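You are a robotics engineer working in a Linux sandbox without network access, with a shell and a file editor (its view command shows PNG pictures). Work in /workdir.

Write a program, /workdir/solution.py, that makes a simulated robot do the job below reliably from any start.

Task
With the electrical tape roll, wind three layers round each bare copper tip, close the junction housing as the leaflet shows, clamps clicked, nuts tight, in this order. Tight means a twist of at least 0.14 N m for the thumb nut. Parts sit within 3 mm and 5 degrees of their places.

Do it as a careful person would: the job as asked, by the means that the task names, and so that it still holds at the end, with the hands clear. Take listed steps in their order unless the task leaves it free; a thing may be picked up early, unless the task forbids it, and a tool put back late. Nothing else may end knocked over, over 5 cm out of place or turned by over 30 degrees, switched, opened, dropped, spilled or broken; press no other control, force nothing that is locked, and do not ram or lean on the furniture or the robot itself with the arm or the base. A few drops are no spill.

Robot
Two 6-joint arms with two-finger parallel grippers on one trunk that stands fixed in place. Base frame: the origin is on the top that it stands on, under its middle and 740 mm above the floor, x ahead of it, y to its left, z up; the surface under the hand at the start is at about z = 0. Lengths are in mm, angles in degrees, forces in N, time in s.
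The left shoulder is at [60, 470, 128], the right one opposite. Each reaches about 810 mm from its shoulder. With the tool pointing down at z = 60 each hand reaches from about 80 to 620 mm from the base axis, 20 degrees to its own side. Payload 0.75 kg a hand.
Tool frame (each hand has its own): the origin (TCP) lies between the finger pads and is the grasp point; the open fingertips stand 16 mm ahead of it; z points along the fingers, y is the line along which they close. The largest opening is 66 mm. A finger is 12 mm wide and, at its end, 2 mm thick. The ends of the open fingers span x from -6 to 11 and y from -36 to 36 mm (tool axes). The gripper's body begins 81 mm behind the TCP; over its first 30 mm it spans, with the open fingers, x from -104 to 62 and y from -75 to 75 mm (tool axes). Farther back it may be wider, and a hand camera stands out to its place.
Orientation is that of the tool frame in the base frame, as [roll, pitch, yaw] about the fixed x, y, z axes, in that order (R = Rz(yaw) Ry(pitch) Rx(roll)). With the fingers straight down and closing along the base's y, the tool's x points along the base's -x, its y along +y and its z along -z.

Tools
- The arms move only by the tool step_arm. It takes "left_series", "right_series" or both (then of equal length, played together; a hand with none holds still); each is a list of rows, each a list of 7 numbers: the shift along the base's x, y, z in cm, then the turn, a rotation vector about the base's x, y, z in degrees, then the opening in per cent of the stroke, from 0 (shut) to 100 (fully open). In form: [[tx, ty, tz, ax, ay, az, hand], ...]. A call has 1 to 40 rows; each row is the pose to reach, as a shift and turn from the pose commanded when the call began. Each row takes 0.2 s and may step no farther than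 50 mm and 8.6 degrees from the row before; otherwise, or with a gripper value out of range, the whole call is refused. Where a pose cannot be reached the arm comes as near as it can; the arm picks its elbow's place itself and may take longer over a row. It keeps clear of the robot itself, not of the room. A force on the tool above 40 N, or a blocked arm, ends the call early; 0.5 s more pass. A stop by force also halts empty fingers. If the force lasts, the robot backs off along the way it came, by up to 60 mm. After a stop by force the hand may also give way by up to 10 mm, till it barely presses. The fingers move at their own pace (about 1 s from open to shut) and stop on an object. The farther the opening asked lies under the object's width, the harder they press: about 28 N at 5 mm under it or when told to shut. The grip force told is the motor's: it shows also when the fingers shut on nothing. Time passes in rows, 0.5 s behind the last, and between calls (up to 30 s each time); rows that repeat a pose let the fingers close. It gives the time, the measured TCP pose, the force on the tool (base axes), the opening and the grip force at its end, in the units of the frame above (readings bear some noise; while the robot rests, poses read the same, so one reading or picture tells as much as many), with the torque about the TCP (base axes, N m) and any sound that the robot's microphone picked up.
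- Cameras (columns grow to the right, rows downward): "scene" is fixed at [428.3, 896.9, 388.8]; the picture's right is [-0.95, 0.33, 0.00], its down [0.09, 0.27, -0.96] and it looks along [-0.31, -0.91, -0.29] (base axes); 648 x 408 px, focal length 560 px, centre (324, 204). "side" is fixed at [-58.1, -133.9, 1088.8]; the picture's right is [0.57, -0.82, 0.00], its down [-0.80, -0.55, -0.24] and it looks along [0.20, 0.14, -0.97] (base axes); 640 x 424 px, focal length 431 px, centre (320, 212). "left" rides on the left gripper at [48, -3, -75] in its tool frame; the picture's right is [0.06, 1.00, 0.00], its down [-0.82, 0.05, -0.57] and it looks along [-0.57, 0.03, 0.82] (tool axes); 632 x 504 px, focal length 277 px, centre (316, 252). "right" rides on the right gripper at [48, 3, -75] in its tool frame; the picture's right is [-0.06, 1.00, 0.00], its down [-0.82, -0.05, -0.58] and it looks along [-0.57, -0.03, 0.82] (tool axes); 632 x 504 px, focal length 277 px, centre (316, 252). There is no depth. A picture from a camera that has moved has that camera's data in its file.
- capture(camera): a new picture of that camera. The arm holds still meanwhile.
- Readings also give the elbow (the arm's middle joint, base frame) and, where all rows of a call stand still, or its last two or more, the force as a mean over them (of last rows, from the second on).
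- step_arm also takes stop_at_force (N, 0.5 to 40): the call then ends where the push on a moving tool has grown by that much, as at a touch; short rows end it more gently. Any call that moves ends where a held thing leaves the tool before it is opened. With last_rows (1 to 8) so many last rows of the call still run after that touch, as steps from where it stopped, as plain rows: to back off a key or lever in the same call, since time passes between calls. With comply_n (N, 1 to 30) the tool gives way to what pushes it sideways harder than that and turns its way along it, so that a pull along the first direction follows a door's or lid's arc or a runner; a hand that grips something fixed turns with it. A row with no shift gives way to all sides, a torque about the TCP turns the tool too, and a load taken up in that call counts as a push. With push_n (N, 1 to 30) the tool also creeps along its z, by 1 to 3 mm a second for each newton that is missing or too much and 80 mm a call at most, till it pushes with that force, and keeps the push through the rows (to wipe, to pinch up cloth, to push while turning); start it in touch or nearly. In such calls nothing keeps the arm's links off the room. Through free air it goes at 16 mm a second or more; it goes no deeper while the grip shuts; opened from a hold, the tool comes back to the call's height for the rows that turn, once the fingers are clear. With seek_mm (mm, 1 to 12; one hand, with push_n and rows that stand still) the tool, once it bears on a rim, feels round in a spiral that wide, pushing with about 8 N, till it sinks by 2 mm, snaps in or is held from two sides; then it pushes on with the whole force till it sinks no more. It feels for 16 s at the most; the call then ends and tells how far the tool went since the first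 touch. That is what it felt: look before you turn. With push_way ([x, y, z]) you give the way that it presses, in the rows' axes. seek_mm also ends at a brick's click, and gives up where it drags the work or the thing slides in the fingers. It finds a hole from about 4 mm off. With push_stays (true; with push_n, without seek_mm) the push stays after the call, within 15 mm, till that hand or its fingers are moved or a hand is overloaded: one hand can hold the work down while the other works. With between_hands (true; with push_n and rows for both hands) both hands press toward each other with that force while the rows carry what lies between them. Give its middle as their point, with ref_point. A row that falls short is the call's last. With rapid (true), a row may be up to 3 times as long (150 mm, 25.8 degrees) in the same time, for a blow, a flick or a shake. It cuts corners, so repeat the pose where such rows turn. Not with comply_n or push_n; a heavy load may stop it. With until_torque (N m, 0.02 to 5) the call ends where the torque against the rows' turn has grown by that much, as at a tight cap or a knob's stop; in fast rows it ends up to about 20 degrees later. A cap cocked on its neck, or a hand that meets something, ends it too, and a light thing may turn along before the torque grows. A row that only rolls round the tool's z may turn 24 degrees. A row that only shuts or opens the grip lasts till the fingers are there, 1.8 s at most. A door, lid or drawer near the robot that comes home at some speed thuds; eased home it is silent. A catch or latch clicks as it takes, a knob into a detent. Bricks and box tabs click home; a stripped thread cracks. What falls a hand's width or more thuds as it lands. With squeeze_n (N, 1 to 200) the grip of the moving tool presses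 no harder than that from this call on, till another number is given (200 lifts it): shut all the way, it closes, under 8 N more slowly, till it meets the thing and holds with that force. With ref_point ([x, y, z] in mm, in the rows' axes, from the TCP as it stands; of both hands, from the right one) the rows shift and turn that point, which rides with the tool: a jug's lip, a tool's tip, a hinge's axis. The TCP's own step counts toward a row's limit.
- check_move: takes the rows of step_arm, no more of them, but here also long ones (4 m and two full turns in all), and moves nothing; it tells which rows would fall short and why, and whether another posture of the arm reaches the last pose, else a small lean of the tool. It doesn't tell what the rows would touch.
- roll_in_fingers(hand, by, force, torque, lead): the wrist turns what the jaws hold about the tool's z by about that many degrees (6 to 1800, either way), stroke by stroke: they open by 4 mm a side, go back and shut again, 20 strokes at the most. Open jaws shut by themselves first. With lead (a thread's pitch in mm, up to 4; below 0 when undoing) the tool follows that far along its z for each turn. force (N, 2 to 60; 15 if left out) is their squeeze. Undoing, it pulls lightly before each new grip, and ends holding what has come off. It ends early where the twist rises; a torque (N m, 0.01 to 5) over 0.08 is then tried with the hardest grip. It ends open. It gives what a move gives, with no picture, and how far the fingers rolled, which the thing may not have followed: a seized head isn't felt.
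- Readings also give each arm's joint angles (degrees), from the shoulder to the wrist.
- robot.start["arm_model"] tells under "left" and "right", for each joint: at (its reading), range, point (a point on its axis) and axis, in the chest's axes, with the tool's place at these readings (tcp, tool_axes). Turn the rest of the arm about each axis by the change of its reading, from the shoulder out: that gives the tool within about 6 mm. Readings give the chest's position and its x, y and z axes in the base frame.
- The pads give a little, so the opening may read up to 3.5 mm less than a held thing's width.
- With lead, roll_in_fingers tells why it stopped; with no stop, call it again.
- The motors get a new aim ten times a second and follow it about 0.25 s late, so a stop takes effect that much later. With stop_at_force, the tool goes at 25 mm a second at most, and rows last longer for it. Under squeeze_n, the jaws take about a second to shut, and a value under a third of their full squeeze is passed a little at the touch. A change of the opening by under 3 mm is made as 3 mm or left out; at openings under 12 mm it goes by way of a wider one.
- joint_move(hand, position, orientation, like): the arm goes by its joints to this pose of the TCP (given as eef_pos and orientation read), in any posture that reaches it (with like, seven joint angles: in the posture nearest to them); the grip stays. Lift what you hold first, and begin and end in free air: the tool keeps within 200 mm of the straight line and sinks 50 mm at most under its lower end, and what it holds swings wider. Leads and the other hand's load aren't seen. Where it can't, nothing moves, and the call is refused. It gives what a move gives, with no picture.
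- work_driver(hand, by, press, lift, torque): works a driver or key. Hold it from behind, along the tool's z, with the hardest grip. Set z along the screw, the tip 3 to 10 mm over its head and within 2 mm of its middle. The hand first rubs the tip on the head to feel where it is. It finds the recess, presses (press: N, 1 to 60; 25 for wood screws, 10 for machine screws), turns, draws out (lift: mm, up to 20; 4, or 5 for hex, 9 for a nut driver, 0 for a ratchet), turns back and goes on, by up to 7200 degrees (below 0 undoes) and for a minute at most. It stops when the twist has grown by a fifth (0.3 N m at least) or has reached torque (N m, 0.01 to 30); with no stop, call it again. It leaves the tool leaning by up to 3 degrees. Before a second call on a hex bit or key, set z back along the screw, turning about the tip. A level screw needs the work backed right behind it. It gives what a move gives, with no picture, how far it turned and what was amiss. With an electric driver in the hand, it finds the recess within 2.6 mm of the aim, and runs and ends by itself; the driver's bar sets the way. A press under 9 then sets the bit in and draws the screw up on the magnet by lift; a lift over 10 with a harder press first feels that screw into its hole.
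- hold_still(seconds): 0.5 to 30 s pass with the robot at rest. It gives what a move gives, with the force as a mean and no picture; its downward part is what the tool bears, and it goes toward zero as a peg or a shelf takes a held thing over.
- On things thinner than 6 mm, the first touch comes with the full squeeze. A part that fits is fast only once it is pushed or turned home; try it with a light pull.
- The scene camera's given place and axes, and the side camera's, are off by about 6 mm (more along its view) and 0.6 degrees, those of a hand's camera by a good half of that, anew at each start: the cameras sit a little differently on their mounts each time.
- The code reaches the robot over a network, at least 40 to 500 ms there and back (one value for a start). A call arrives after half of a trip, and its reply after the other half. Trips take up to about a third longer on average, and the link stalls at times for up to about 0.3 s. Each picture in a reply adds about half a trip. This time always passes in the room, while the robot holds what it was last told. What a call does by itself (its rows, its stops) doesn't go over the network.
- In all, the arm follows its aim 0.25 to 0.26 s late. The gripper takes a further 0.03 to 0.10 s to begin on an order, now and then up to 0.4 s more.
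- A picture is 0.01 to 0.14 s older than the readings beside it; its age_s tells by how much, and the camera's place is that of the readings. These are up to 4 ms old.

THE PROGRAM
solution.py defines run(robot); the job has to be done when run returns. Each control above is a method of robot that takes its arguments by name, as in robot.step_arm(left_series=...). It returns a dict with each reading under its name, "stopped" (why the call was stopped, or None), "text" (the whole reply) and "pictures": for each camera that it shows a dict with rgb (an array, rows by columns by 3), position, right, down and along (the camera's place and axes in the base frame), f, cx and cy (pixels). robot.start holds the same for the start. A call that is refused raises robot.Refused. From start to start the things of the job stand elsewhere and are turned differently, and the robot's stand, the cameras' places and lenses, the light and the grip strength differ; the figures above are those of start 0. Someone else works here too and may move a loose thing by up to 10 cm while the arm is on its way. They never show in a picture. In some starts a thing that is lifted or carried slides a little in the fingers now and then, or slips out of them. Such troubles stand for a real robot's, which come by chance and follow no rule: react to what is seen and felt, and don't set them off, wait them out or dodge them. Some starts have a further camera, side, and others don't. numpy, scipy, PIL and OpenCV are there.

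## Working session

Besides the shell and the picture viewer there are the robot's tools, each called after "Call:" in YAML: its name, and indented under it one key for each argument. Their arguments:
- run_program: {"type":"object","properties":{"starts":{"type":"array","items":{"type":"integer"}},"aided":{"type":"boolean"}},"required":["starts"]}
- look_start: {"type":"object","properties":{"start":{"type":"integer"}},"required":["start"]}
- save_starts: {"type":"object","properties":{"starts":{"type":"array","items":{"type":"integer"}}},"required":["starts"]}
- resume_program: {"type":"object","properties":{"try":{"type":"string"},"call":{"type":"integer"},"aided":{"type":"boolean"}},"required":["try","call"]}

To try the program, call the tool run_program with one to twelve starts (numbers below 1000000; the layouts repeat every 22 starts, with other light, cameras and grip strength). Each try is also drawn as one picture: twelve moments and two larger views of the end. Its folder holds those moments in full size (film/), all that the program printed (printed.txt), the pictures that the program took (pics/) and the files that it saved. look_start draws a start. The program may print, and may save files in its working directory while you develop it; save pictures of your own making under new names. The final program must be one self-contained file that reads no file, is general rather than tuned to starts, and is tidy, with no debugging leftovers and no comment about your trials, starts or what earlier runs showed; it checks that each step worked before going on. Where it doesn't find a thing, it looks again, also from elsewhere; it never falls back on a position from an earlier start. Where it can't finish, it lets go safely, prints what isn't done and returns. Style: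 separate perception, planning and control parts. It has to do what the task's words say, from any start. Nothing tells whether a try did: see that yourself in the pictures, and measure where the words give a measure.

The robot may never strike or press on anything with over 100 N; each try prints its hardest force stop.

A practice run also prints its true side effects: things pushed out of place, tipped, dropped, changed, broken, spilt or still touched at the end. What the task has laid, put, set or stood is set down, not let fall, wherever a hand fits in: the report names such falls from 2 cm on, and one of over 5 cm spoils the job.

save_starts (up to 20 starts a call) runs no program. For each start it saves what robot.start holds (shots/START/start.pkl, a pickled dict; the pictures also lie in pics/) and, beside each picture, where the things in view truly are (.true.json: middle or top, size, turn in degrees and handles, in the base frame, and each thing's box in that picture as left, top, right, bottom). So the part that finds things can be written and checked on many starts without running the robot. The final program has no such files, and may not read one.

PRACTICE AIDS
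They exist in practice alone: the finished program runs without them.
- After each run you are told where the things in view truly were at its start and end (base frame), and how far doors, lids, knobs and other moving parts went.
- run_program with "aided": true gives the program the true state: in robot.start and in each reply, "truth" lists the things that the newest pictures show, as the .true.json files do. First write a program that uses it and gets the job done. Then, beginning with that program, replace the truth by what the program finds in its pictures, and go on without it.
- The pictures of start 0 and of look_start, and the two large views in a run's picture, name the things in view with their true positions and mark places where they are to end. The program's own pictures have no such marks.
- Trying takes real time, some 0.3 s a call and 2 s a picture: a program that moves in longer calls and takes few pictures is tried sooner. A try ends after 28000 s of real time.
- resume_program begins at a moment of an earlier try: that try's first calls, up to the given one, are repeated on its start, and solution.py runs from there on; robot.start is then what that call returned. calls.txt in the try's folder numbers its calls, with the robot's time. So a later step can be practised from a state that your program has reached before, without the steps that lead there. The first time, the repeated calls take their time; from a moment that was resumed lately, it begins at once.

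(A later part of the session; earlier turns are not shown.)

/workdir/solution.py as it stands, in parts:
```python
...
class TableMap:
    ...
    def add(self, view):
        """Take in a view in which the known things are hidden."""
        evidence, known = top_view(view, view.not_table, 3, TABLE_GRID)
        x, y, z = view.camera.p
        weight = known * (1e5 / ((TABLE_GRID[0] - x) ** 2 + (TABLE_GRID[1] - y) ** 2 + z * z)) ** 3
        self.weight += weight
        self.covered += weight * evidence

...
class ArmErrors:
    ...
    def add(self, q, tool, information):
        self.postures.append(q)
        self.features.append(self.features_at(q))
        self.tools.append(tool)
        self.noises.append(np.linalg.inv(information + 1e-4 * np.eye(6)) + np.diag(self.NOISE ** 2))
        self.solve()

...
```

```bash
cd /workdir && cat src/20_planning.py
```

```text
# ======================================================================================
# Planning
# ======================================================================================

def box_points(low, high, spacing):
    """Points all over the surface of a box."""
    axes = [np.linspace(a, b, int(np.ceil(abs(b - a) / spacing)) + 1) for a, b in zip(low, high)]
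    points = np.array(list(itertools.product(*axes)))
    return points[((points == low) | (points == high)).any(1)]


FINGER_POINTS = np.vstack([np.linspace(a, b, 10) for a, b in (
    ((-1, 0, 16.2), (-27, 6, -47)), ((9, 0, 16.2), (19, 6, -47)),
    ((-1, 2.3, 16.2), (-27, 30, -47)), ((9, 2.3, 16.2), (21, 30, -47)))]
    + [box_points((-27, 5, -70), (32, 35, -45), 15)])
BODY_POINTS = np.vstack([box_points(*each, 18) for each in (
    ((-20, -75, -100), (25, 75, -70)), ((25, -20, -100), (60, 20, -76)),
    ((-104, -22, -125), (-20, 22, -81)), ((-116, -22, -135), (-70, 22, -108)),
    ((-35, -40, -220), (35, 40, -100)))])
# The robot's camera pole and its arms' feet, as cylinders: two ends and a radius.
FEET = [(60, 470, 0), (60, -470, 0)]
ROBOT_PARTS = [((0, 0, 0), (0, 0, 60), 55), ((0, 0, 0), (0, 0, 100), 37), (*POLE, 26)] + [
    (foot, foot + Z * height, radius) for foot in FEET for height, radius in ((70, 100), (180, 68))]
KEEP_OUT = (85, 120)    # height and radius round a foot into which the robot lets no hand go


def hand_points(gap):
    finger = FINGER_POINTS + Y * gap / 2
    return np.vstack([finger, finger * (1, -1, 1), BODY_POINTS])


class Part:
    def __init__(self, kind, pose):
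        self.kind, self.pose = kind, pose

    def sits_at(self, pose):
        twist = self.pose.twist_to(pose)
        return np.abs(twist[:3]).max() < 3.5 and np.abs(twist[3:]).max() < 5

    def distance(self, points):
        half = self.kind.half
        if self.kind in (ROLL, NUT):
            return cylinder_distance(points, self.pose(-Z * half), self.pose(Z * half), half[0])
        return box_distance(points, self.pose, half)


class Scene:
    """What is known to stand on the table."""

    def __init__(self, housing):
        self.housing = housing
        self.loose, self.fitted = [], []
        self.table = TableMap()
        self.upright = {1, -1}

    @property
    def covered(self):
        return any(part.kind is COVER for part in self.fitted)

    def end(self, side):
        """The housing's frame, turned so that this end (1 or -1) is the one at +y."""
        return self.housing @ lying(0, 0, 90 - 90 * side)

    def solids(self, from_inside=False):
        """The housing and what is fitted to it, as blocks that stand on the table: for each
        the pose of its foot, and its half width, half length and height. The box is one block,
        or from inside four thick walls."""
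        solids = [(self.housing, BOARD)] + ([] if from_inside else [(self.housing, BOX)])
        x, y, z = JOINT_PIVOT
        for side in (1, -1):
            blocks = [((0, STUD_Y), (3, 3, STUD_TOP))]
            if side in self.upright:
                blocks.append(((x, y), (4, 4, z + JOINT_LENGTH)))
            elif from_inside:
                blocks.append(((x, y - JOINT_LENGTH / 2), (4, JOINT_LENGTH / 2, z + 4)))
            if from_inside:
                blocks.append(((0, STUD_Y), (7, 7, BOX[2])))
                blocks += [(foot, (*BOX_INSIDE, BOX[2])) for foot in np.diag(2 * BOX_INSIDE)]
            solids += [(self.end(side) @ lying(*foot), np.array(size)) for foot, size in blocks]
        return solids + [(lying(*part.pose.p[:2], part.pose.yaw), corner + Z * part.pose.p[2])
                         for part in self.fitted for corner in part.kind.blocks()]

    def level_at(self, point):
        local = np.abs(self.housing.inv()(point)[:2])
        if self.covered and (local < BOX[:2]).all():
            return BOX[2] + COVER.PLATE
        if (local < BOX_INSIDE).all():
            return BOX_FLOOR
        return BOARD[2] if (local < BOARD[:2]).all() else 0.0

    def is_free(self, pose, ignore=None):
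        """Whether no part is known to be at this place."""
        return all(np.linalg.norm((part.pose.p - pose.p)[:2]) > 18
                   for part in self.fitted + self.loose if part is not ignore)

    def forget(self, part):
        """Drop a part, and any other of its kind that was thought to be in its place."""
        for parts in (self.loose, self.fitted):
            parts[:] = [each for each in parts if each.kind is not part.kind
                        or np.linalg.norm(each.pose.p - part.pose.p) > 15]

    def clearance(self, points, ignore=None, floor=0.0):
        """How far the points are from everything that stands higher than the floor."""
        over_open_box = self.level_at(points[points[:, 2].argmin()]) == BOX_FLOOR
        distances = [cylinder_distance(points, *each) for each in ROBOT_PARTS]
        distances += [part.distance(points) for part in self.loose if part is not ignore]
        distances += [box_distance(points, pose, size) for pose, size in self.solids(over_open_box)
                      if size[2] > floor + 3]
        return min(*distances, self.table.distance(points))


# ---- Grasps

def grasp_at(point, pad, turn):
    """The tool in a part's frame, with the tool's point `pad` on the part's `point`."""
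    return Pose(np.asarray(point, float) - turn @ pad, turn)


Grasp = namedtuple("Grasp", "tool width cost")
GRASPS = {
    ROLL: [Grasp(grasp_at(Z * 1.2, (4, 0, 10.7), pointing_down(0, pitch)), 49, abs(pitch) / 15)
           for pitch in (0, -15, -30, 30)]
    + [Grasp(grasp_at((0, wall, 1.2), (4, 0, 10.7), pointing_down(0, pitch)), 7.5, 1.5)
       for wall in (-20.8, 20.8) for pitch in (0, -15)],
    NUT: [Grasp(grasp_at(Z * 1.0, (0.5, 0, 10.2), pointing_down()), 22, 0)]
    + [Grasp(grasp_at((0, 0, 0), (4, 0, 12.5), pointing_down(0, pitch)), 22, 1)
       for pitch in (12, -20, 40, -50, 90, -90, 130, -140, 180)],
    COVER: [Grasp(grasp_at(Z * 3.0, (4, 0, 10.7), pointing_down(90, pitch)), 30, -pitch / 15)
            for pitch in (0, -15)],
    CLAMP: [Grasp(grasp_at((0, 0, 0), (5.5, 0, 12.5), pointing_down(90, pitch)), 40, pitch % 90 > 0)
            for pitch in (0, 20, -20, 40, -50, 90, -90, 70, -70, 110, -110, 130, 180)]
    + [Grasp(grasp_at((x, 0, 0), (5.5, 0, 12.5), rot(X * turn) @ pointing_down(0, lean * x)),
             16 if turn % 180 == 0 else 20, 2.5)
       for turn in (0, 90, 180, -90) for x in (-11, 11) for lean in (0, 2.5)],
}
SHUT_TIPS = np.array([4, 0, FINGERTIP])
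PLAY = 14.0         # how much wider than a part the fingers open
HOVER = 42.0        # height above a grasp from which the hand looks and comes down
ROOM = 20.0         # a clearance that is as good as any
NO_ROOM = -6.0      # the rating below which the hand does not fit
DETOUR = 3.0        # the gain in rating that is worth setting a part down on the way
Plan = namedtuple("Plan", "rating arm grasp start goal direct")


class Errand:
    """Where a part has to go: to one of the goals, held in one of the grasps. With `shifts`
    it is not let go there, but moved about by these."""

    def __init__(self, kind, goals, grasps=None, shifts=None):
        self.kind, self.goals, self.shifts = kind, goals, shifts
        self.grasps = grasps or GRASPS[kind]


def leeway(arm, tool, points):
    """How far these points of the hand, as the robot reads them, stay out of its keep-out."""
    foot = arm.chain.shoulder * (1, 1, 0)
    if np.linalg.norm(tool.p - foot) > 330:
        return np.inf
    read = arm.chain.pose(arm.errors.joints_for(tool, rounds=1))
    return cylinder_distance(read(points), foot, foot + Z * KEEP_OUT[0], KEEP_OUT[1])


def backing_off(arm, tool, gap):
    """The level shift, along the pads, that gives the hand leeway at the arm's foot."""
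    along = unit(np.cross(tool.R[:, 1], Z))
    along *= np.sign(along @ (tool.p - arm.chain.shoulder))
    return max((along * shift for shift in range(0, 17, 2)),
               key=lambda shift: min(leeway(arm, tool.shifted(shift), hand_points(gap)), 7))


def rate_hand(scene, arm, tool, gap, floor, ignore=None):
    """Rates the room that the hand has at a pose and straight above it."""
    if tool.R[2, 2] > -0.6 or abs(tool.R[2, 1]) > 0.3:
        return -np.inf
    above = tool.shifted(Z * HOVER)
    if any((np.abs(pose.twist_to(tool)) < (20, 20, 50, 12, 12, 25)).all() for pose in arm.barred):
        return -np.inf
    room = min(ROOM, arm.margin(tool), arm.margin(above))
    if room < 0:
        return room - 100
    points = hand_points(gap)
    room = min(room, 2 * (tool(BODY_POINTS)[:, 2].min() - floor) - 8, leeway(arm, tool, points) + 8,
               scene.clearance(np.vstack([tool(points), above(points)]), ignore, floor))
    awkward = np.abs(arm.chain.joints(tool)[[3, 5]]).sum() / 300 + 30 * abs(tool.R[2, 1])
    return min(2 * room - 4, room, 4.5 + room * 0.35) - awkward


def best_pose(scene, arm, part, grasp, poses, shifts=None):
    """Of these poses of the part, the one at which the hand has most room, and its rating."""
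    gap = grasp.width if shifts else min(grasp.width + PLAY, arm.STROKE)
    best = (-np.inf, None)
    for pose in poses:
        rating = np.inf
        for at in map(pose.shifted, shifts or [0]):
            floor = min(at.p[2] - np.abs(at.R[2]) @ part.kind.half, STUD_TOP)
            rating = min(rating, rate_hand(scene, arm, at @ grasp.tool, gap, floor, part) - grasp.cost)
            if rating <= best[0]:
                break
        else:
            best = (rating, pose)
    return best


def alike(kind, pose):
    return [pose @ symmetry for symmetry in kind.symmetries]


def stopovers(scene, part):
    """Poses on free spots of the table near the housing at which a part may be set down."""
    kind, spots = part.kind, []
    body = box_points(-kind.half, kind.half, 15)
    grid = np.array(list(itertools.product(range(100, 400, 20), range(-340, 360, 20))))
    for spot in grid[np.argsort(np.linalg.norm(grid - scene.housing.p[:2] * (1.3, 0.5), axis=1))]:
        if (len(spots) < 8 and all(np.linalg.norm(spot - other) > 70 for other in spots)
                and scene.clearance(Pose((*spot, 8))(body), part) > 32):
            spots.append(spot)
    return [kind.resting(*spot, scene.housing.yaw, stop) for spot in spots for stop in kind.stops]


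def plan_carry(scene, arms, part, errand):
    """The next carry that brings a part to its goal: straight there, or to a free spot from
    which it is taken in another way."""
    kind = part.kind
    ways = list(itertools.product(arms, GRASPS[kind]))

    def ratings(poses, shifts=None):
        found = [best_pose(scene, arm, part, grasp, poses, shifts) for arm, grasp in ways]
        return np.array([each[0] for each in found]), [each[1] for each in found]

    first, starts = ratings(alike(kind, part.pose))
    last, goals = ratings(errand.goals, errand.shifts)
    last[[not any(grasp is each for each in errand.grasps) for _, grasp in ways]] = -np.inf
    onward = last
    if np.minimum(first, last).max() < min(first.max(), last.max()) - DETOUR:
        table = [ratings(alike(kind, stop)) for stop in stopovers(scene, part)]
        room = np.array([each[0] for each in table]).reshape(-1, len(ways))
        for _ in range(2 if table else 0):
            worth = np.minimum(room, onward).max(1)
            through = np.minimum(room, worth[:, None])
            onward = np.maximum(last, through.max(0) - DETOUR)
    rating = np.minimum(first - (onward > last) * DETOUR, onward)
    way = int((rating + 0.01 * np.maximum(onward, -ROOM)).argmax())
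    direct = onward[way] == last[way]
    goal = goals[way] if direct else table[through[:, way].argmax()][1][way]
    return Plan(rating[way] + DETOUR * (not direct), *ways[way], starts[way], goal, direct)


def choose_carry(scene, arms, parts, errand):
    """The part to take next and its plan: one that lies about on the housing, else the easiest."""
    def merit(part, plan):
        return (plan.rating > NO_ROOM and scene.level_at(part.pose.p) > 0,
                plan.rating + DETOUR * plan.direct)

    return max(((part, plan_carry(scene, arms, part, errand)) for part in parts),
               key=lambda each: merit(*each))


def plan_press(scene, arms, clamp):
    """The arm, and its tool's pose, with which shut fingers best press a clamp down. So as not
    to cock it, their ends lie across it, a little toward the shoulder from which they push."""
    top = clamp.pose(Z * CLAMP.half)
    ways = [(arm, grasp_at(top + 2.5 * heading(bearing(arm.chain.shoulder - top)), SHUT_TIPS,
                           pointing_down(clamp.pose.yaw + turn)))
            for arm in arms for turn in (-90, 90)]
    return max(ways, key=lambda way: rate_hand(scene, *way, 0, top[2])
               - np.linalg.norm(top - way[0].chain.shoulder) / 50)


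# ---- Tape and joints

ORBIT = 47.0        # the radius on which the roll's middle circles a tip


def copper(scene, side):
    return scene.end(side)(JOINT_PIVOT + Z * (JOINT_LENGTH - COPPER_LENGTH / 2))


def taping_errand(scene):
    """The roll has to circle both tips, held level, with the hand's camera looking ahead."""
    housing, sides = scene.housing, (1, -1)
    shifts = [copper(scene, side) - housing.p + ORBIT * heading(angle)
              for side in sides for angle in range(0, 360, 45)]
    shifts += [copper(scene, side) - housing.p + Z * 70 for side in sides]
    return Errand(ROLL, [housing @ lying(0, 0, yaw) for yaw in range(-45, 46, 15)],
                  GRASPS[ROLL][:2], shifts)


def touching_side(arm, tool, tip):
    """The bearing from which the roll's rim is pressed on a tip: one at which the camera sees
    the tip, and near the way in which the arm gives without rising or sinking."""
    sideways = bearing(tip - arm.chain.shoulder) + 90
    return tool.yaw + np.clip(wrap(sideways - tool.yaw, 180), -35, 35)


def lifted(arm, tool, height):
    """The tool so much higher, leaning away from the shoulder as far as the reach requires."""
    axis = unit(np.cross(Z, arm.chain.shoulder - tool.p))
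    poses = [tool.moved(np.r_[Z * height, lean * axis]) for lean in range(0, 41, 5)]
    return max(poses, key=lambda pose: min(arm.margin(pose), 6))


def pusher(end, side, angle):
    """The pose in which shut fingers lie against a joint that is bent by this angle."""
    point = JOINT_PIVOT + rot(X * angle) @ (0, 5.5, 46)
    return end @ grasp_at(point, SHUT_TIPS, rot(-X * 25) @ pointing_down(90 - 90 * side))


# ---- Routes

def straight_path(chain, start, goal, shares):
    """Poses at these shares of the straight way. The tool turns the way its joints allow."""
    q0, q1, twist = chain.joints(start), chain.joints(goal), start.twist_to(goal)
    if np.linalg.norm(twist[3:]) < 20 and np.abs(q1 - q0)[3:].max() < 150:
        return [start.moved(share * twist) for share in shares]
    return [Pose(start.p + share * twist[:3], chain.pose(q0 + share * (q1 - q0)).R)
            for share in shares]


def plan_route(scene, arm, start, goal, points, ignore):
    """Waypoints from start to goal along which the points, in the tool's frame, stay clear."""
    def room_at(pose):
        return min(scene.clearance(pose(points), ignore), 5 * arm.margin(pose))

    def room_between(a, b):
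        if min(arm.margin(a), arm.margin(b)) < min(arm.margin(start), 0):
            return -np.inf
        count = 2 + int(np.abs(a.twist_to(b) * (1, 1, 1, 3, 3, 3)).max() / 15)
        poses = straight_path(arm.chain, a, b, np.linspace(0, 1, count))
        jumps = np.abs(np.diff([arm.chain.joints(pose) for pose in poses], axis=0)).max()
        return min(map(room_at, poses)) if jumps < 45 else -np.inf

    def good_enough(options, room_of):
        """The first option with the wanted room, or else the best one; and its room."""
        best = (-np.inf, None)
        for option in options:
            best = max((room_of(option), option), best, key=lambda each: each[0])
            if best[0] >= wanted:
                break
        return best

    def gate(end, height):
        """A pose at this height that leads to the end: straight above it, where that can be."""
        above = Pose((*end.p[:2], max(height, end.p[2])), end.R)
        shifts = [0] + [aside * heading(angle) for aside in (60, 120) for angle in range(0, 360, 45)]
        return good_enough(map(above.shifted, shifts), partial(room_between, end))[1]

    def routes():
        yield [goal]
        for height in (max(start.p[2], goal.p[2]), 110, 150, 190, 80):
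            rise, fall = gate(start, height), gate(goal, height)
            yield [rise, fall, goal]
            for y in (goal.p[1] / 2 + 110 * arm.side, 260 * arm.side):
                via = np.array([240, y, max(height, 110)])
                yield [rise, Pose(via, goal.R), fall, goal]
                yield [rise, Pose(via, start.R), Pose(via, goal.R), fall, goal]

    wanted = min(ROOM, room_at(start) - 2, room_at(goal) - 2)
    room, best = good_enough(routes(), lambda route: min(map(room_between, [start] + route, route)))
    if room < min(wanted, 3):
        arm.barred.append(goal)
        raise Trouble(f"no clear way for the {arm.name} hand to {goal.p.round()}")
    return best
```

```bash
cd /workdir && cat src/30_control.py
```

```text
# ======================================================================================
# Control
# ======================================================================================

Held = namedtuple("Held", "part grasp in_tool as_taken gap")


class Friction:
    """Learns by how much each joint's aim has to lead it, beyond its sag, before the joint
    moves: the middle and the half width of its dead band, and its give to the taut tape for
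    each unit of the tape's lever."""

    def __init__(self):
        self.state = np.c_[np.zeros(6), [0.32, 0.58, 0.45, 0.12, 0.1, 0.26],
                           [0.1, 0.02, 0.035, 0.145, 0.085, 0.0]]
        self.spread = np.array([spread_of(0.3, 0.08, 0.25 * give) for give in self.state[:, 2]])

    def reset(self):
        self.state[:, 0] = 0
        self.spread[:, 0, 0] += 0.1

    def lead(self, ways, levers=0):
        return self.state[:, 0] + ways * self.state[:, 1] + levers * self.state[:, 2]

    def learn(self, lead, ways, levers, moved):
        travel = np.abs(moved).max()
        self.spread += spread_of(0.03 + 0.01 * min(travel, 40), 0.006, 0)
        for i, way in enumerate(ways):
            edge, noise = lead[i], 0.11 + 0.015 * min(travel, 12)
            if way == 0 and abs(moved[i]) < 0.25:
                continue
            row = np.array([1.0, way or np.sign(moved[i]), levers[i]])
            if way and way * moved[i] < 0.06:
                edge = way * max(way * edge + 0.12, way * row @ self.state[i])
            gain = self.spread[i] @ row / (row @ self.spread[i] @ row + noise ** 2)
            self.state[i] += gain * (edge - row @ self.state[i])
            self.spread[i] -= np.outer(gain, row @ self.spread[i])
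        self.state = np.clip(self.state, (-2.5, 0.06, -0.1), (2.5, 1.0, 1.0))


class Arm:
    """One arm with its gripper and camera, moved in true poses."""

    ROW_TIME, ROW_SHIFT, ROW_TURN, CALL_ROWS = 0.2, 48.0, 8.3, 40
    STROKE = 66.1
    WEIGHTS = np.array([1.0, 1.0, 0.5, 0.7, 0.7, 1.2])      # of a miss in each axis
    SAG = np.array([0.0, 0.135, 0.19, 1.5, 0.7, 0.0])       # degrees for each N m of weight
    JERK = np.array([0.08, 0.1, 0.1, 0.13, 0.15, 0.1])      # by which a joint misses a small step

    def __init__(self, robot, name, side, sounds):
        self.robot, self.name, self.side = robot, name, side
        self.chain = Chain(side)
        self.errors = ArmErrors(self.chain)
        self.friction = Friction()
        self.take_readings(robot.start)
        self.aim = self.reading
        self.opening = self.STROKE
        self.held = None
        self.tether = None      # the tip to which the held roll's tape is stuck
        self.barred = []        # poses to which the robot would not go
        self.sounds = sounds    # what the microphone has picked up
        picture = robot.start["pictures"][name]
        self.table_colours = [table_colour(picture)]
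        axes = np.column_stack([picture["right"], picture["down"], picture["along"]])
        self.mount = self.reading.inv() @ Pose(picture["position"],
                                               Rotation.from_matrix(axes).as_matrix())

    def take_readings(self, reply):
        self.reply = reply
        turn = Rotation.from_euler("xyz", reply[self.name + "_orientation"], degrees=True)
        self.reading = Pose(reply[self.name + "_eef_pos"], turn.as_matrix())
        self.q = self.chain.joints(self.reading)
        self.force = np.array(reply[self.name + "_ft_force"])
        self.moment = np.array(reply[self.name + "_moment"])
        self.gap = reply[self.name + "_finger_gap"]

    @property
    def pose(self):
        return self.errors.true_pose(self.q)

    def look(self):
        picture = self.robot.capture(camera=self.name)["pictures"][self.name]
        self.table_colours.append(table_colour(picture))
        table = np.median(self.table_colours, axis=0)
        return self.update(View(picture, table, self.pose, self.mount, self.gap, self.q))

    def update(self, view):
        """Give one of this arm's views the best known pose of its camera."""
        view.tool, view.mount = self.errors.true_pose(view.posture), self.mount
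        view.hide_fingers()
        return view

    def take_reply(self, reply):
        self.take_readings(reply)
        self.sounds += re.findall(r"heard: (.*)", reply["text"])

    def sag(self, q):
        return self.SAG * self.chain.gravity(q)

    def levers(self, q):
        """For each joint, by how many mm a degree of it draws the tape out."""
        if self.tether is None:
            return np.zeros(6)
        outward = self.errors.true_pose(q)(self.held.in_tool.p) - self.tether
        return unit(outward) @ self.chain.jacobian(q)[:3]

    def aim_for(self, q, ways=0):
        """The aim that brings the joints to q when they come these ways."""
        return self.chain.pose(q - self.sag(q) + self.friction.lead(ways, self.levers(q)))

    def anchor(self):
        """Give the robot an aim outright, at which the arm rests where it is: for a beginning,
        and after the robot has changed the aim by itself."""
        self.friction.reset()
        self.aim = self.aim_for(self.q)
        try:
            self.take_reply(self.robot.joint_move(
                hand=self.name, position=self.aim.p.tolist(),
                orientation=Rotation.from_matrix(self.aim.R).as_euler("xyz", degrees=True).tolist(),
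                like=self.reply[self.name + "_joint angles"]))
        except self.robot.Refused:
            self.aim = self.reading

    def play(self, twists, **options):
        """One call of rows, each a twist from the aim. Returns why it ended early, or None."""
        percent = float(np.clip(100 * self.opening / self.STROKE, 0, 100))
        series = [[*(twist * (0.1, 0.1, 0.1, 1, 1, 1)).tolist(), percent] for twist in twists]
        reply = self.robot.step_arm(**{self.name + "_series": series}, **options)
        self.take_reply(reply)
        self.aim = self.aim.moved(twists[-1])
        short = re.search(r"hand out of reach.*", reply["text"])
        if short:
            self.barred.append(self.aim)
        if self.held and self.gap < max(self.held.gap - 5, self.held.gap / 2):
            lost, self.held, self.tether = self.held.part, None, None
            self.anchor()
            raise Trouble(f"the {lost.kind.name} has left the fingers")
        if short or "push_n" in options or "commanded pose is now" in reply["text"]:
            self.anchor()
        return reply["stopped"] or (short and short.group())

    def send(self, aims, **options):
        """Pass through these aims, one a row where their steps allow that."""
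        rows, last = [], self.aim
        for aim in aims:
            step = last.twist_to(aim)
            parts = int(max(np.linalg.norm(step[:3]) / self.ROW_SHIFT,
                            np.linalg.norm(step[3:]) / self.ROW_TURN)) + 1
            rows += [last.moved(step * (k + 1) / parts) for k in range(parts)]
            last = aim
        for first in range(0, len(rows), self.CALL_ROWS):
            batch = rows[first:first + self.CALL_ROWS]
            stopped = self.play([self.aim.twist_to(row) for row in batch], **options)
            if stopped:
                return stopped
        return None

    def roll(self, angle, speed, **options):
        """Turn the last joint alone, clockwise for a positive angle."""
        count = max(1, int(np.ceil(abs(angle) / (speed * self.ROW_TIME))))
        axis = np.r_[0, 0, 0, self.aim.R[:, 2]]
        return self.play([axis * angle * min(k + 1, count) / count for k in range(count + 1)], **options)

    def follow(self, poses, touching=False, **options):
        """Pass through these true poses, one a row, leading each joint by its friction."""
        start = anchor = self.q
        ways, aims = np.zeros(6), []
        for pose in poses:
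            q = self.errors.joints_for(pose)
            going = np.abs(q - anchor) > 0.03
            ways = np.where(going, np.sign(q - anchor), ways)
            anchor = np.where(going, q, anchor)
            aims.append(self.aim_for(q, ways))
        stopped = self.send(aims + aims[-1:], **options)
        if not (stopped or touching):
            lead = self.chain.joints(self.aim) + self.sag(self.q) - self.q
            self.friction.learn(lead, ways, self.levers(self.q), self.q - start)
        return stopped

    def path(self, target, speed):
        """One pose a row along the straight way to the target, easing in and out."""
        start = self.pose
        length = max(np.linalg.norm(target.p - start.p),
                     3 * np.abs(self.chain.joints(target) - self.chain.joints(start)).max())
        count = max(1, int(np.ceil(1.5 * length / (speed * self.ROW_TIME))))
        return straight_path(self.chain, start, target,
                             0.5 - 0.5 * np.cos(np.pi * np.arange(1, count + 1) / count))

    def miss(self, target):
        twist = self.pose.twist_to(target) * self.WEIGHTS
        return max(np.linalg.norm(twist[:3]), np.linalg.norm(twist[3:]))

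    def nearer(self, target):
        """A pose near the target that takes only those joints whose step outweighs its jerk."""
        miss = self.pose.twist_to(target) * self.WEIGHTS
        jacobian = self.chain.jacobian(self.q) * self.WEIGHTS[:, None]
        options = []
        for joints in list(itertools.product((0, 1), repeat=6))[1:]:
            moving = jacobian * joints
            step = np.linalg.lstsq(moving, miss, rcond=None)[0]
            options.append((np.sum((miss - moving @ step) ** 2) + np.sum((moving * self.JERK) ** 2), step))
        return self.errors.true_pose(self.q + min(options, key=lambda each: each[0])[1])

    def margin(self, target):
        return self.chain.margin(self.errors.joints_for(target, rounds=1))

    def go(self, target, speed=150.0, within=None, **options):
        """Move to a true pose; with `within`, correct until the tool is that near.
        Returns why the move ended early, or None."""
        if self.margin(target) < min(0, self.chain.margin(self.q) - 3):
            raise Trouble(f"the {self.name} arm does not reach {target.p.round()}")
        stopped = self.follow(self.path(target, speed), **options)
        for _ in range(7 if within else 0):
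            if stopped or self.miss(target) < within:
                return stopped
            stopped = self.follow(self.path(self.nearer(target), 20.0), **options)
        if within and not stopped and self.miss(target) > within + 4:
            self.friction.reset()
            return "it does not get to its aim"
        return stopped

    def settle(self, target):
        """Move slowly to a pose at which the tool may touch, making up once for a miss."""
        self.go(target, 20, touching=True)
        if self.miss(target) > 1.3:
            self.go(target.shifted(0.7 * np.clip(target.p - self.pose.p, -4, 4)), 20, touching=True)

    @property
    def gentle_step(self):
        """A step down that adds a few newtons in touch: the nearer the shoulder, the smaller."""
        return np.clip((np.hypot(*(self.reading.p - self.chain.shoulder)[:2]) / 200) ** 2, 1.0, 4.0)

    def sink(self, target, beyond):
        """Come straight down until something bears the tool, at most so far beyond the target."""
        step = self.gentle_step
        for height in np.arange(self.pose.p[2] - target.p[2] - step, -beyond - step, -step):
            stopped = self.go(target.shifted(Z * height), 20, touching=True)
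            if stopped or (height < 3 and self.pose.p[2] - target.p[2] - height > 0.5 + step / 2):
                return

    def bear_down(self, target, done):
        """Press down at the target, harder step by step, until done() holds, the robot's force
        limit is met or the tool has slid off."""
        for depth in self.gentle_step * np.arange(1, 19):
            stopped = self.follow([target.shifted(-Z * depth)], touching=True)
            if stopped or done() or self.miss(target) > 5:
                return

    def rise(self, height, **options):
        """Go straight up by this height, or by as much of it as is within reach."""
        poses = [self.pose.shifted(Z * part) for part in np.linspace(height, 0, 7)]
        self.go(max(poses, key=lambda pose: min(self.margin(pose), 3)), 50, **options)

    def move(self, target, speed=150.0, within=None):
        """Move through free air."""
        stopped = self.go(target, speed, within)
        if stopped:
            raise Trouble(f"the {self.name} hand was held up: {stopped}")

    @property
    def carried(self):
        """The pose of the held part."""
        return self.pose @ self.held.in_tool

    @property
    def holds_well(self):
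        """Whether the held part sits deep and straight enough in the fingers to bear a pull."""
        off = self.held.grasp.tool.inv().twist_to(self.held.in_tool)
        return abs(off[0]) < 5 and off[2] < 3 and abs(off[4]) < 8

    def placing(self, pose):
        """The tool's pose at which the held part has this pose."""
        return pose @ self.held.in_tool.inv()

    def grip(self, opening, **options):
        """Set the fingers' gap, with the joints at rest in the middle of their dead bands."""
        rows = 2 + int(abs(opening - self.gap) / 12)
        self.opening = opening
        return self.send([self.aim_for(self.q)] * rows, **options)

    def press(self, force, seconds, **options):
        """Push straight down with this force."""
        self.send([self.aim] * round(seconds / self.ROW_TIME), push_n=force, push_way=[0, 0, -1],
                  **options)

    def sight_housing(self, view, housing, covered=False):
        """Correct the arm's error model, and the view's pose, by the housing in the view."""
        fit = fit_tool_to_housing(view, housing, 4 * self.errors.spread(view.posture), covered)
        if fit.support < 0.6 or fit.count < 60:
            return False
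        self.errors.add(view.posture, view.tool.moved(fit.x), fit.information)
        view.tool = self.errors.true_pose(view.posture)
        return True
```

```bash
cd /workdir && cat src/40_workbench.py
```

```text
class Workbench:
    """Both arms and the scene: looking, travelling, picking up and setting down."""

    WANTED = {ROLL: 1, CLAMP: 2, COVER: 1, NUT: 2}

    def __init__(self, robot):
        self.sounds = []
        self.arms = [Arm(robot, "left", 1, self.sounds), Arm(robot, "right", -1, self.sounds)]
        self.scene, self.has_bearings = None, False
        self.homes = {}         # for each kind, where a part of it was first picked up
        self.viewpoints = itertools.cycle((0, 30, -20))

    # ---- Moving about

    @staticmethod
    def survey_pose(arm, y):
        return Pose((200, arm.side * y, 250), pointing_down(-90 * arm.side))

    def park_pose(self, arm):
        return self.survey_pose(arm, 400)

    def travel(self, arm, goal, within=None):
        """Bring one hand to a pose by a clear way, with the other hand parked."""
        for other in self.arms:
            if other is not arm and other.miss(self.park_pose(other)) > 30:
                self.route(other, self.park_pose(other))
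        self.route(arm, goal, within)

    def route(self, arm, goal, within=None):
        route = [goal]
        if self.scene:
            points, ignore = hand_points(arm.gap), None
            if arm.held:
                part, half = arm.held.part, arm.held.part.kind.half
                points = np.vstack([points, arm.held.in_tool(box_points(-half, half, 12))])
                ignore = part
            route = plan_route(self.scene, arm, arm.pose, goal, points, ignore)
        for pose in route:
            if pose is goal or arm.miss(pose) > 8:
                arm.move(pose, 130 if arm.held else 220, within if pose is goal else None)

    def park(self):
        for arm in sorted(self.arms, key=lambda each: each.pose.p[2]):
            self.route(arm, self.park_pose(arm))

    # ---- Looking

    def sweep(self, arm, offset):
        views = []
        for y in (590, 470, 350, 230, 110, 0):
            self.travel(arm, self.survey_pose(arm, y + abs(offset)).shifted(X * offset))
            views.append(arm.look())
        return views

    def get_bearings(self):
        """Calibrate cameras and arms, and find the housing and the loose parts."""
        self.scene, offset = None, next(self.viewpoints)
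        for arm in sorted(self.arms, key=lambda each: -each.side * each.pose.p[1]):
            arm.errors = ArmErrors(arm.chain)
            arm.anchor()
            self.route(arm, self.park_pose(arm))
        views = {arm: self.sweep(arm, offset) for arm in self.arms}
        for arm in self.arms:
            mount, fit = fit_mount(views[arm])
            if fit.support < 0.74:
                raise Trouble(f"the {arm.name} camera does not show its fingers")
            arm.mount = mount
        found = [(*find_housing(arm.update(view)), arm, view)
                 for arm in self.arms for view in views[arm][2:]]
        found.sort(key=lambda each: -each[0])
        if found[0][0] < 0.35:
            raise Trouble("the housing is not in sight")
        self.scene = Scene(found[0][1])
        for score, _, arm, view in found:
            if score > 0.3:
                arm.sight_housing(arm.update(view), self.scene.housing)
        for arm in self.arms[::-1]:
            self.calibrate(arm)
        left, right = (arm.errors.shoulder() for arm in self.arms)
        middle = np.mean([arm.chain.shoulder for arm in self.arms], axis=0)
        change = lying(*middle[:2]) @ lying(*(left + right)[:2] / 2, bearing(left - right) - 90).inv()
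        self.scene.housing = change @ self.scene.housing
        for arm in self.arms:
            arm.errors.change_frame(change)
        self.take_stock([arm.update(view) for arm in self.arms for view in views[arm]])
        self.has_bearings = True

    def calibrate(self, arm):
        """Look at the housing from several sides and heights."""
        seen = 0
        for x, y, z, yaw, pitch in ((50, 50, 170, 20, 10), (10, 40, 150, -20, -14),
                                    (20, 110, 150, -60, 20), (-10, 110, 145, -110, 0),
                                    (0, 190, 130, -90, -25)):
            goal = Pose(self.scene.housing.p + (x, y * arm.side, z),
                        pointing_down(yaw * arm.side, pitch))
            goal = max((goal.shifted(Y * arm.side * nearer) for nearer in range(0, 81, 10)),
                       key=lambda pose: min(arm.margin(pose), 6))
            self.travel(arm, goal)
            seen += arm.sight_housing(arm.look(), self.scene.housing)
        if seen < 3:
            raise Trouble(f"the {arm.name} camera does not make out the housing")

    def take_stock(self, views):
        """Set the scene's loose parts, and its map of the rest, by these views."""
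        scene = self.scene
        sightings = sorted((each for view in views for each in detect_parts(view, scene.level_at)),
                           key=lambda each: -each.score)
        scene.loose = []
        for _, kind, pose in sightings:
            known = sum(part.kind is kind for part in scene.fitted + scene.loose)
            if known < self.WANTED[kind] and scene.is_free(pose):
                scene.loose.append(Part(kind, pose))
        scene.table = TableMap()
        for view in views:
            for part in scene.loose:
                hide_part(view, part.kind, part.pose, 8)
            for pose, half in scene.solids():
                view.hide(view.camera.inv()(pose(box_points(half * (-1, -1, 0), half, 1000))), 6)
            scene.table.add(view)
        scene.table.settle()

    def loose(self, kind):
        """The parts of this kind that are not fitted yet; looks again if there is none."""
        for looks_left in (2, 1, 0):
            parts = [part for part in self.scene.loose if part.kind is kind]
            if parts:
                return parts
            if looks_left:
                self.look_again()
        raise Trouble(f"no loose {kind.name} is in sight")

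    def look_again(self):
        """Take stock anew, from other places than the last time."""
        views, offset = [], next(self.viewpoints)
        for arm in self.arms:
            self.travel(arm, self.park_pose(arm))
            arm.grip(arm.STROKE)
            views += self.sweep(arm, offset)
        self.take_stock(views)

    def sight_housing(self, arm):
        view = arm.look()
        arm.sight_housing(view, self.scene.housing, self.scene.covered)
        return view

    def track(self, arm, part):
        """Measure a part from close by; whether it lies about as it was thought to."""
        view = arm.look()
        seen = sight_part(view, part.kind, part.pose)
        if seen.score < 0.25 or any(
                rival.score > 1.08 * seen.score and np.linalg.norm(rival.pose.p - seen.pose.p) < 12
                for rival in detect_parts(view, self.scene.level_at)):
            return False
        part.pose = seen.pose
        return True

    def find_nearby(self, arm, part):
        """Look for a part anew from where the hand is; whether it is in sight."""
        for _, kind, pose in detect_parts(arm.look(), self.scene.level_at):
            if kind is part.kind and self.scene.is_free(pose, part):
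                part.pose = pose
                return True
        return False

    def look_at_held(self, arm, housing=True):
        """Measure how the held part sits in the fingers, and where the housing is."""
        view, held = arm.look(), arm.held
        axes = np.kron(np.eye(2), view.tool.R)
        (pose, fit), (slid, slid_fit) = (
            fit_part(view, held.part.kind, view.tool @ held.as_taken,
                     axes @ spread_of(*sigmas) @ axes.T, on_table=False)
            for sigmas in ((1.5, 0.5, 0.6, 1.5, 2, 1.5), (5, 1, 5, 3, 8, 3)))
        if slid_fit.support > max(0.6, fit.support + 0.12) and slid_fit.count > 30:
            arm.held = held._replace(in_tool=view.tool.inv() @ slid, as_taken=view.tool.inv() @ slid)
        elif fit.support > 0.55 and fit.count > 30:
            arm.held = held._replace(in_tool=view.tool.inv() @ pose)
        if housing:
            hide_part(view, held.part.kind, arm.carried)
            arm.sight_housing(view, self.scene.housing, self.scene.covered)
        return view

    def measure_fitted(self, arm, part):
        """The pose in which a fitted part is seen near its own, or None."""
        view = arm.look()
        pose, fit = fit_part(view, part.kind, part.pose, spread_of(2, 2, 2.5, 1.5, 1.5, 2),
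                             on_table=False)
        return pose if fit.support > 0.55 and fit.count > 25 and np.hypot(*fit.x[:2]) < 5 else None

    def confirm(self, arm, part):
        """Make sure from above a fitted part that it sits in its place."""
        for again in range(3):
            if again:
                arm.rise(25)
                self.sight_housing(arm)
            pose = self.measure_fitted(arm, part)
            if pose and part.sits_at(pose):
                return pose
        self.scene.forget(part)
        raise Trouble(f"the {part.kind.name} does not sit in its place")

    # ---- Picking up and setting down

    def pick(self, part, plan):
        """Take a part as planned. Returns False if it is no longer there."""
        arm, grasp, part.pose = plan.arm, plan.grasp, plan.start
        opening = min(grasp.width + PLAY, arm.STROKE)
        aside = backing_off(arm, part.pose @ grasp.tool, opening)

        def above(height):
            return (part.pose @ grasp.tool).shifted(aside + Z * height)

        arm.grip(opening)
        self.travel(arm, above(HOVER), within=3)
        if not self.track(arm, part) or np.linalg.norm(part.pose.p - plan.start.p) > 20:
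            return False
        arm.move(above(24), 50, within=1)
        if not self.track(arm, part):
            return False
        arm.move(above(7), 50, within=0.7)
        arm.settle(above(0))
        if aside.any():
            arm.go(part.pose @ grasp.tool, 15, touching=True)
        arm.grip(0, squeeze_n=200)
        if grasp is GRASPS[NUT][0] and arm.gap > NUT.FLATS_GAP:
            self.grip_flats(arm, part)
        if abs(arm.gap + 1.5 - grasp.width) > 4:
            self.let_go(arm, opening)
            return False
        self.homes.setdefault(part.kind, part.pose)
        in_tool = arm.pose.inv() @ part.pose
        in_tool.p[1] = grasp.tool.inv().p[1]
        arm.held = Held(part, grasp, in_tool, in_tool, arm.gap)
        if aside.any():
            arm.go(arm.pose.shifted(aside + Z * 6), 20, touching=True)
        arm.rise(100 if self.scene.level_at(part.pose.p) == BOX_FLOOR else 25)
        self.look_at_held(arm, housing=False)
        return True

    def grip_flats(self, arm, nut):
        """Change the grip on a standing nut from its corners, where it may roll off, to its flats."""
        opening, floor = arm.gap + 10, nut.pose.p[2] - NUT.half[2]
        turn = max((-NUT.FLATS / 2, NUT.FLATS / 2), key=lambda angle: rate_hand(
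            self.scene, arm, arm.pose @ lying(0, 0, angle), opening, floor, nut))
        arm.grip(opening)
        arm.roll(turn, 60)
        arm.grip(0)
        nut.pose = nut.pose @ lying(0, 0, -turn)

    def let_go(self, arm, opening=None):
        """Open the fingers and lift the hand straight up."""
        opening, arm.held = opening or min(arm.gap + PLAY, arm.STROKE), None
        arm.grip(opening)
        arm.rise(HOVER)

    def set_down(self, arm, goal):
        part = arm.held.part
        goal = goal.shifted(backing_off(arm, arm.placing(goal), min(arm.gap + PLAY, arm.STROKE)))
        self.travel(arm, arm.placing(goal).shifted(Z * 25), within=3)
        self.look_at_held(arm)
        arm.move(arm.placing(goal).shifted(Z * 7), 50, within=1)
        arm.sink(arm.placing(goal), 6)
        part.pose = Pose((*arm.carried.p[:2], goal.p[2]), goal.R)
        self.let_go(arm)

    def set_down_at_one_of(self, arm, poses):
        """Set the held part down where the hand has most room; False if it has none."""
        rating, pose = best_pose(self.scene, arm, arm.held.part, arm.held.grasp, poses)
        if rating > NO_ROOM:
            self.set_down(arm, pose)
        return rating > NO_ROOM

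    def put_aside(self, arm):
        part = arm.held.part
        spots = [pose for spot in stopovers(self.scene, part) for pose in alike(part.kind, spot)]
        if not self.set_down_at_one_of(arm, spots):
            raise Trouble(f"no free spot for the {part.kind.name}")

    def free_hands(self):
        """Set down what a hand holds, and draw both hands back from the work."""
        for arm in self.arms:
            if arm.held:
                if arm.pose.p[2] < 150:
                    arm.rise(HOVER, touching=True)
                self.put_aside(arm)
            elif arm.pose.p[2] < 120:
                self.let_go(arm)
        self.park()

    def fetch(self, errand):
        """Take a loose part so that it can go to the errand's goal, if need be by way of free
        spots. Returns the arm that holds it and the goal."""
        misses = 0
        for _ in range(12):
            part, plan = choose_carry(self.scene, self.arms, self.loose(errand.kind), errand)
            if plan.rating < NO_ROOM:
                raise Trouble(f"no room to take the {errand.kind.name}")
            if not self.pick(part, plan):
                misses += 1
                if misses % 4 == 0 or not self.find_nearby(plan.arm, part):
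                    self.look_again()
            elif plan.direct:
                return plan.arm, plan.goal
            else:
                self.set_down(plan.arm, plan.goal)
        raise Trouble(f"could not get hold of the {errand.kind.name}")

    # ---- Fitting

    def align(self, arm, goal, within=0.6):
        """Bring the held part to a pose in free air, by sight."""
        for _ in range(3):
            arm.move(arm.placing(goal), 40, within)
            self.look_at_held(arm)
            if arm.miss(arm.placing(goal)) < within + 0.3:
                return

    def lower_onto(self, arm, touch, depth):
        """Lower the held part to the pose at which it meets its pins, and that much further."""
        self.align(arm, touch.shifted(Z * 7), 1.2)
        arm.move(arm.placing(touch.shifted(Z * 3)), 20, within=0.7)
        arm.go(arm.placing(touch.shifted(-Z * depth)), 15, touching=True)

    def clicked(self):
        """Whether the part that was slipped on last has snapped home and not popped off again."""
        heard = re.findall("snap|click|pop", " ".join(self.sounds))
        return bool(heard) and heard[-1] != "pop"

    def slip_on(self, arm, seat, pins):
        """Slip the held part over pins of this height, down to its seat."""
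        def on_top():
            return arm.carried.p[2] > seat.p[2] + pins - 4

        touch = seat.shifted(Z * pins)
        self.travel(arm, arm.placing(touch.shifted(Z * 22)), within=2)
        self.look_at_held(arm)
        self.sounds.clear()
        for _ in range(4):
            self.lower_onto(arm, touch, 8)
            if on_top():
                arm.press(5, 2)
            if on_top():
                arm.press(8, 1, seek_mm=4)
            if not on_top():
                arm.sink(arm.placing(seat), 4)
                if self.clicked() or arm.carried.p[2] < seat.p[2] + 5:
                    return
            arm.go(arm.placing(touch.shifted(Z * 12)), 20, touching=True)
        raise Trouble(f"the {arm.held.part.kind.name} does not go onto its pins")

    def count_as_fitted(self, part, pose):
        part.pose = pose
        self.scene.forget(part)
        self.scene.fitted.append(part)

    def part_at(self, kind, seat):
        """The part of this kind that is known to sit at this seat, or None."""
        for part in self.scene.fitted + self.scene.loose:
            if part.kind is kind and any(map(part.sits_at, alike(kind, seat))):
                self.count_as_fitted(part, seat)
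                return part
        return None

    def press_on(self, part):
        """Press on the top of a fitted clamp with shut fingers until it clicks."""
        arm, tool = plan_press(self.scene, self.arms, part)
        arm.grip(arm.STROKE)
        self.travel(arm, tool.shifted(Z * 25), within=2)
        tool = tool.shifted((self.confirm(arm, part).p - part.pose.p) * (1, 1, 0))
        arm.grip(0)
        arm.move(tool.shifted(Z * 5), 40, within=1)
        arm.bear_down(tool, self.clicked)
        arm.rise(HOVER)
        arm.grip(arm.STROKE)
        self.confirm(arm, part)
```

```bash
cd /workdir && cat > /tmp/unused.py <<'E'
import ast,re,collections
s=open('solution.py').read(); t=ast.parse(s)
names=collections.Counter(re.findall(r'[A-Za-z_]\w*',s))
defs=set()
for n in ast.walk(t):
    if isinstance(n,(ast.FunctionDef,ast.ClassDef)): defs.add(n.name)
    elif isinstance(n,ast.Name) and isinstance(n.ctx,ast.Store): defs.add(n.id)
    elif isinstance(n,ast.Attribute) and isinstance(n.ctx,ast.Store): defs.add(n.attr)
print('once:',[d for d in defs if names[d]<2])
loads={n.attr for n in ast.walk(t) if isinstance(n,ast.Attribute) and isinstance(n.ctx,ast.Load)}
print('attr never read:',{n.attr for n in ast.walk(t) if isinstance(n,ast.Attribute) and isinstance(n.ctx,ast.Store)}-loads)
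for f in ast.walk(t):
    if isinstance(f,ast.FunctionDef):
        st={n.id for n in ast.walk(f) if isinstance(n,ast.Name) and isinstance(n.ctx,ast.Store)}|{a.arg for a in f.args.args}
        ld={n.id for n in ast.walk(f) if isinstance(n,ast.Name) and isinstance(n.ctx,ast.Load)}
        u=st-ld-{'_','self'}
        if u: print(f.name,f.lineno,u)
print(max(map(len,s.splitlines())), sum(len(l)>100 for l in s.splitlines()))
E
python /tmp/unused.py; ls runs/032_start130/pics | wc -l; ls runs/032_start130/pics | tr '\n' ' ' | sed 's/[0-9]*_[a-z]*.json //g' | cut -c1-3000; cat runs/032_start130/printed.txt
```

```text
once: ['__call__', '__matmul__']
attr never read: {'force'}
yellow_guesses 725 {'count'}
stages 560 {'on_table'}
stages 643 {'scale', 'on_table'}
label 659 {'eye'}
stages 673 {'scale'}
107 13
310
000_left.png 000_right.png 000_scene.png 000_side.png 008_left.png 010_left.png 013_left.png 015_left.png 018_left.png 020_left.png 024_right.png 026_right.png 029_right.png 031_right.png 034_right.png 036_right.png 039_right.png 041_right.png 044_right.png 046_right.png 049_right.png 053_left.png 055_left.png 058_left.png 060_left.png 063_left.png 069_right.png 071_right.png 079_right.png 085_right.png 089_right.png 102_right.png 110_right.png 118_right.png 126_right.png 134_right.png 142_right.png 150_right.png 158_right.png 166_right.png 174_right.png 181_right.png 189_right.png 197_right.png 205_right.png 210_right.png 214_right.png 226_right.png 233_right.png 241_right.png 248_right.png 256_right.png 263_right.png 271_right.png 278_right.png 286_right.png 293_right.png 301_right.png 308_right.png 316_right.png 323_right.png 329_right.png 340_left.png 343_left.png 348_left.png 353_right.png 356_right.png 361_right.png 366_left.png 370_left.png 375_left.png 380_left.png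 391_right.png 394_right.png 405_right.png 409_right.png 413_right.png 419_right.png 423_left.png 432_left.png 436_left.png 440_left.png 446_left.png 448_left.png 463_left.png 466_left.png 472_left.png 478_left.png 490_right.png 492_right.png 497_right.png 503_right.png 506_right.png 523_right.png 525_right.png 526_right.png 528_right.png 529_right.png 535_left.png 537_left.png 539_left.png 541_left.png 543_left.png 545_left.png 550_right.png 552_right.png 554_right.png 556_right.png 558_right.png 561_right.png 564_right.png 566_right.png 571_right.png 573_right.png 575_right.png 583_right.png 586_right.png 592_right.png 598_left.png 603_left.png 605_left.png 610_left.png 614_left.png 616_left.png 622_left.png 627_right.png 629_right.png 634_right.png 639_right.png 641_right.png 650_right.png 658_right.png 665_right.png 671_right.png 678_right.png 684_right.png 691_right.png 702_right.png 706_right.png 711_right.png 720_right.png 724_right.png 734_right.png 737_right.png 747_right.png 752_right.png 754_right.png 763_right.png 771_right.png 777_right.png 783_right.png 789_right.png 796_right.png 803_right.png 810_right.png 
Trouble with the right clamp: the lead clamp does not sit in its place
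All steps are done.
```

```bash
cd /workdir && cat > /tmp/mont.py <<'E'
import sys,cv2,numpy as np
d,out=sys.argv[1:3]; ims=[]
for n in sys.argv[3:]:
    im=cv2.imread(f'{d}/pics/{n}.png'); im=cv2.resize(im,(474,378),interpolation=cv2.INTER_AREA)
    cv2.putText(im,n,(5,20),0,0.6,(0,255,255),2); ims.append(im)
while len(ims)%3: ims.append(np.zeros_like(ims[0]))
cv2.imwrite(out,np.vstack([np.hstack(ims[i:i+3]) for i in range(0,len(ims),3)]))
E
python /tmp/mont.py runs/032_start130 /tmp/m130.png 340_left 490_right 492_right 497_right 503_right 506_right 523_right 525_right 529_right 564_right 566_right 571_right
```

```text
(no output)
```

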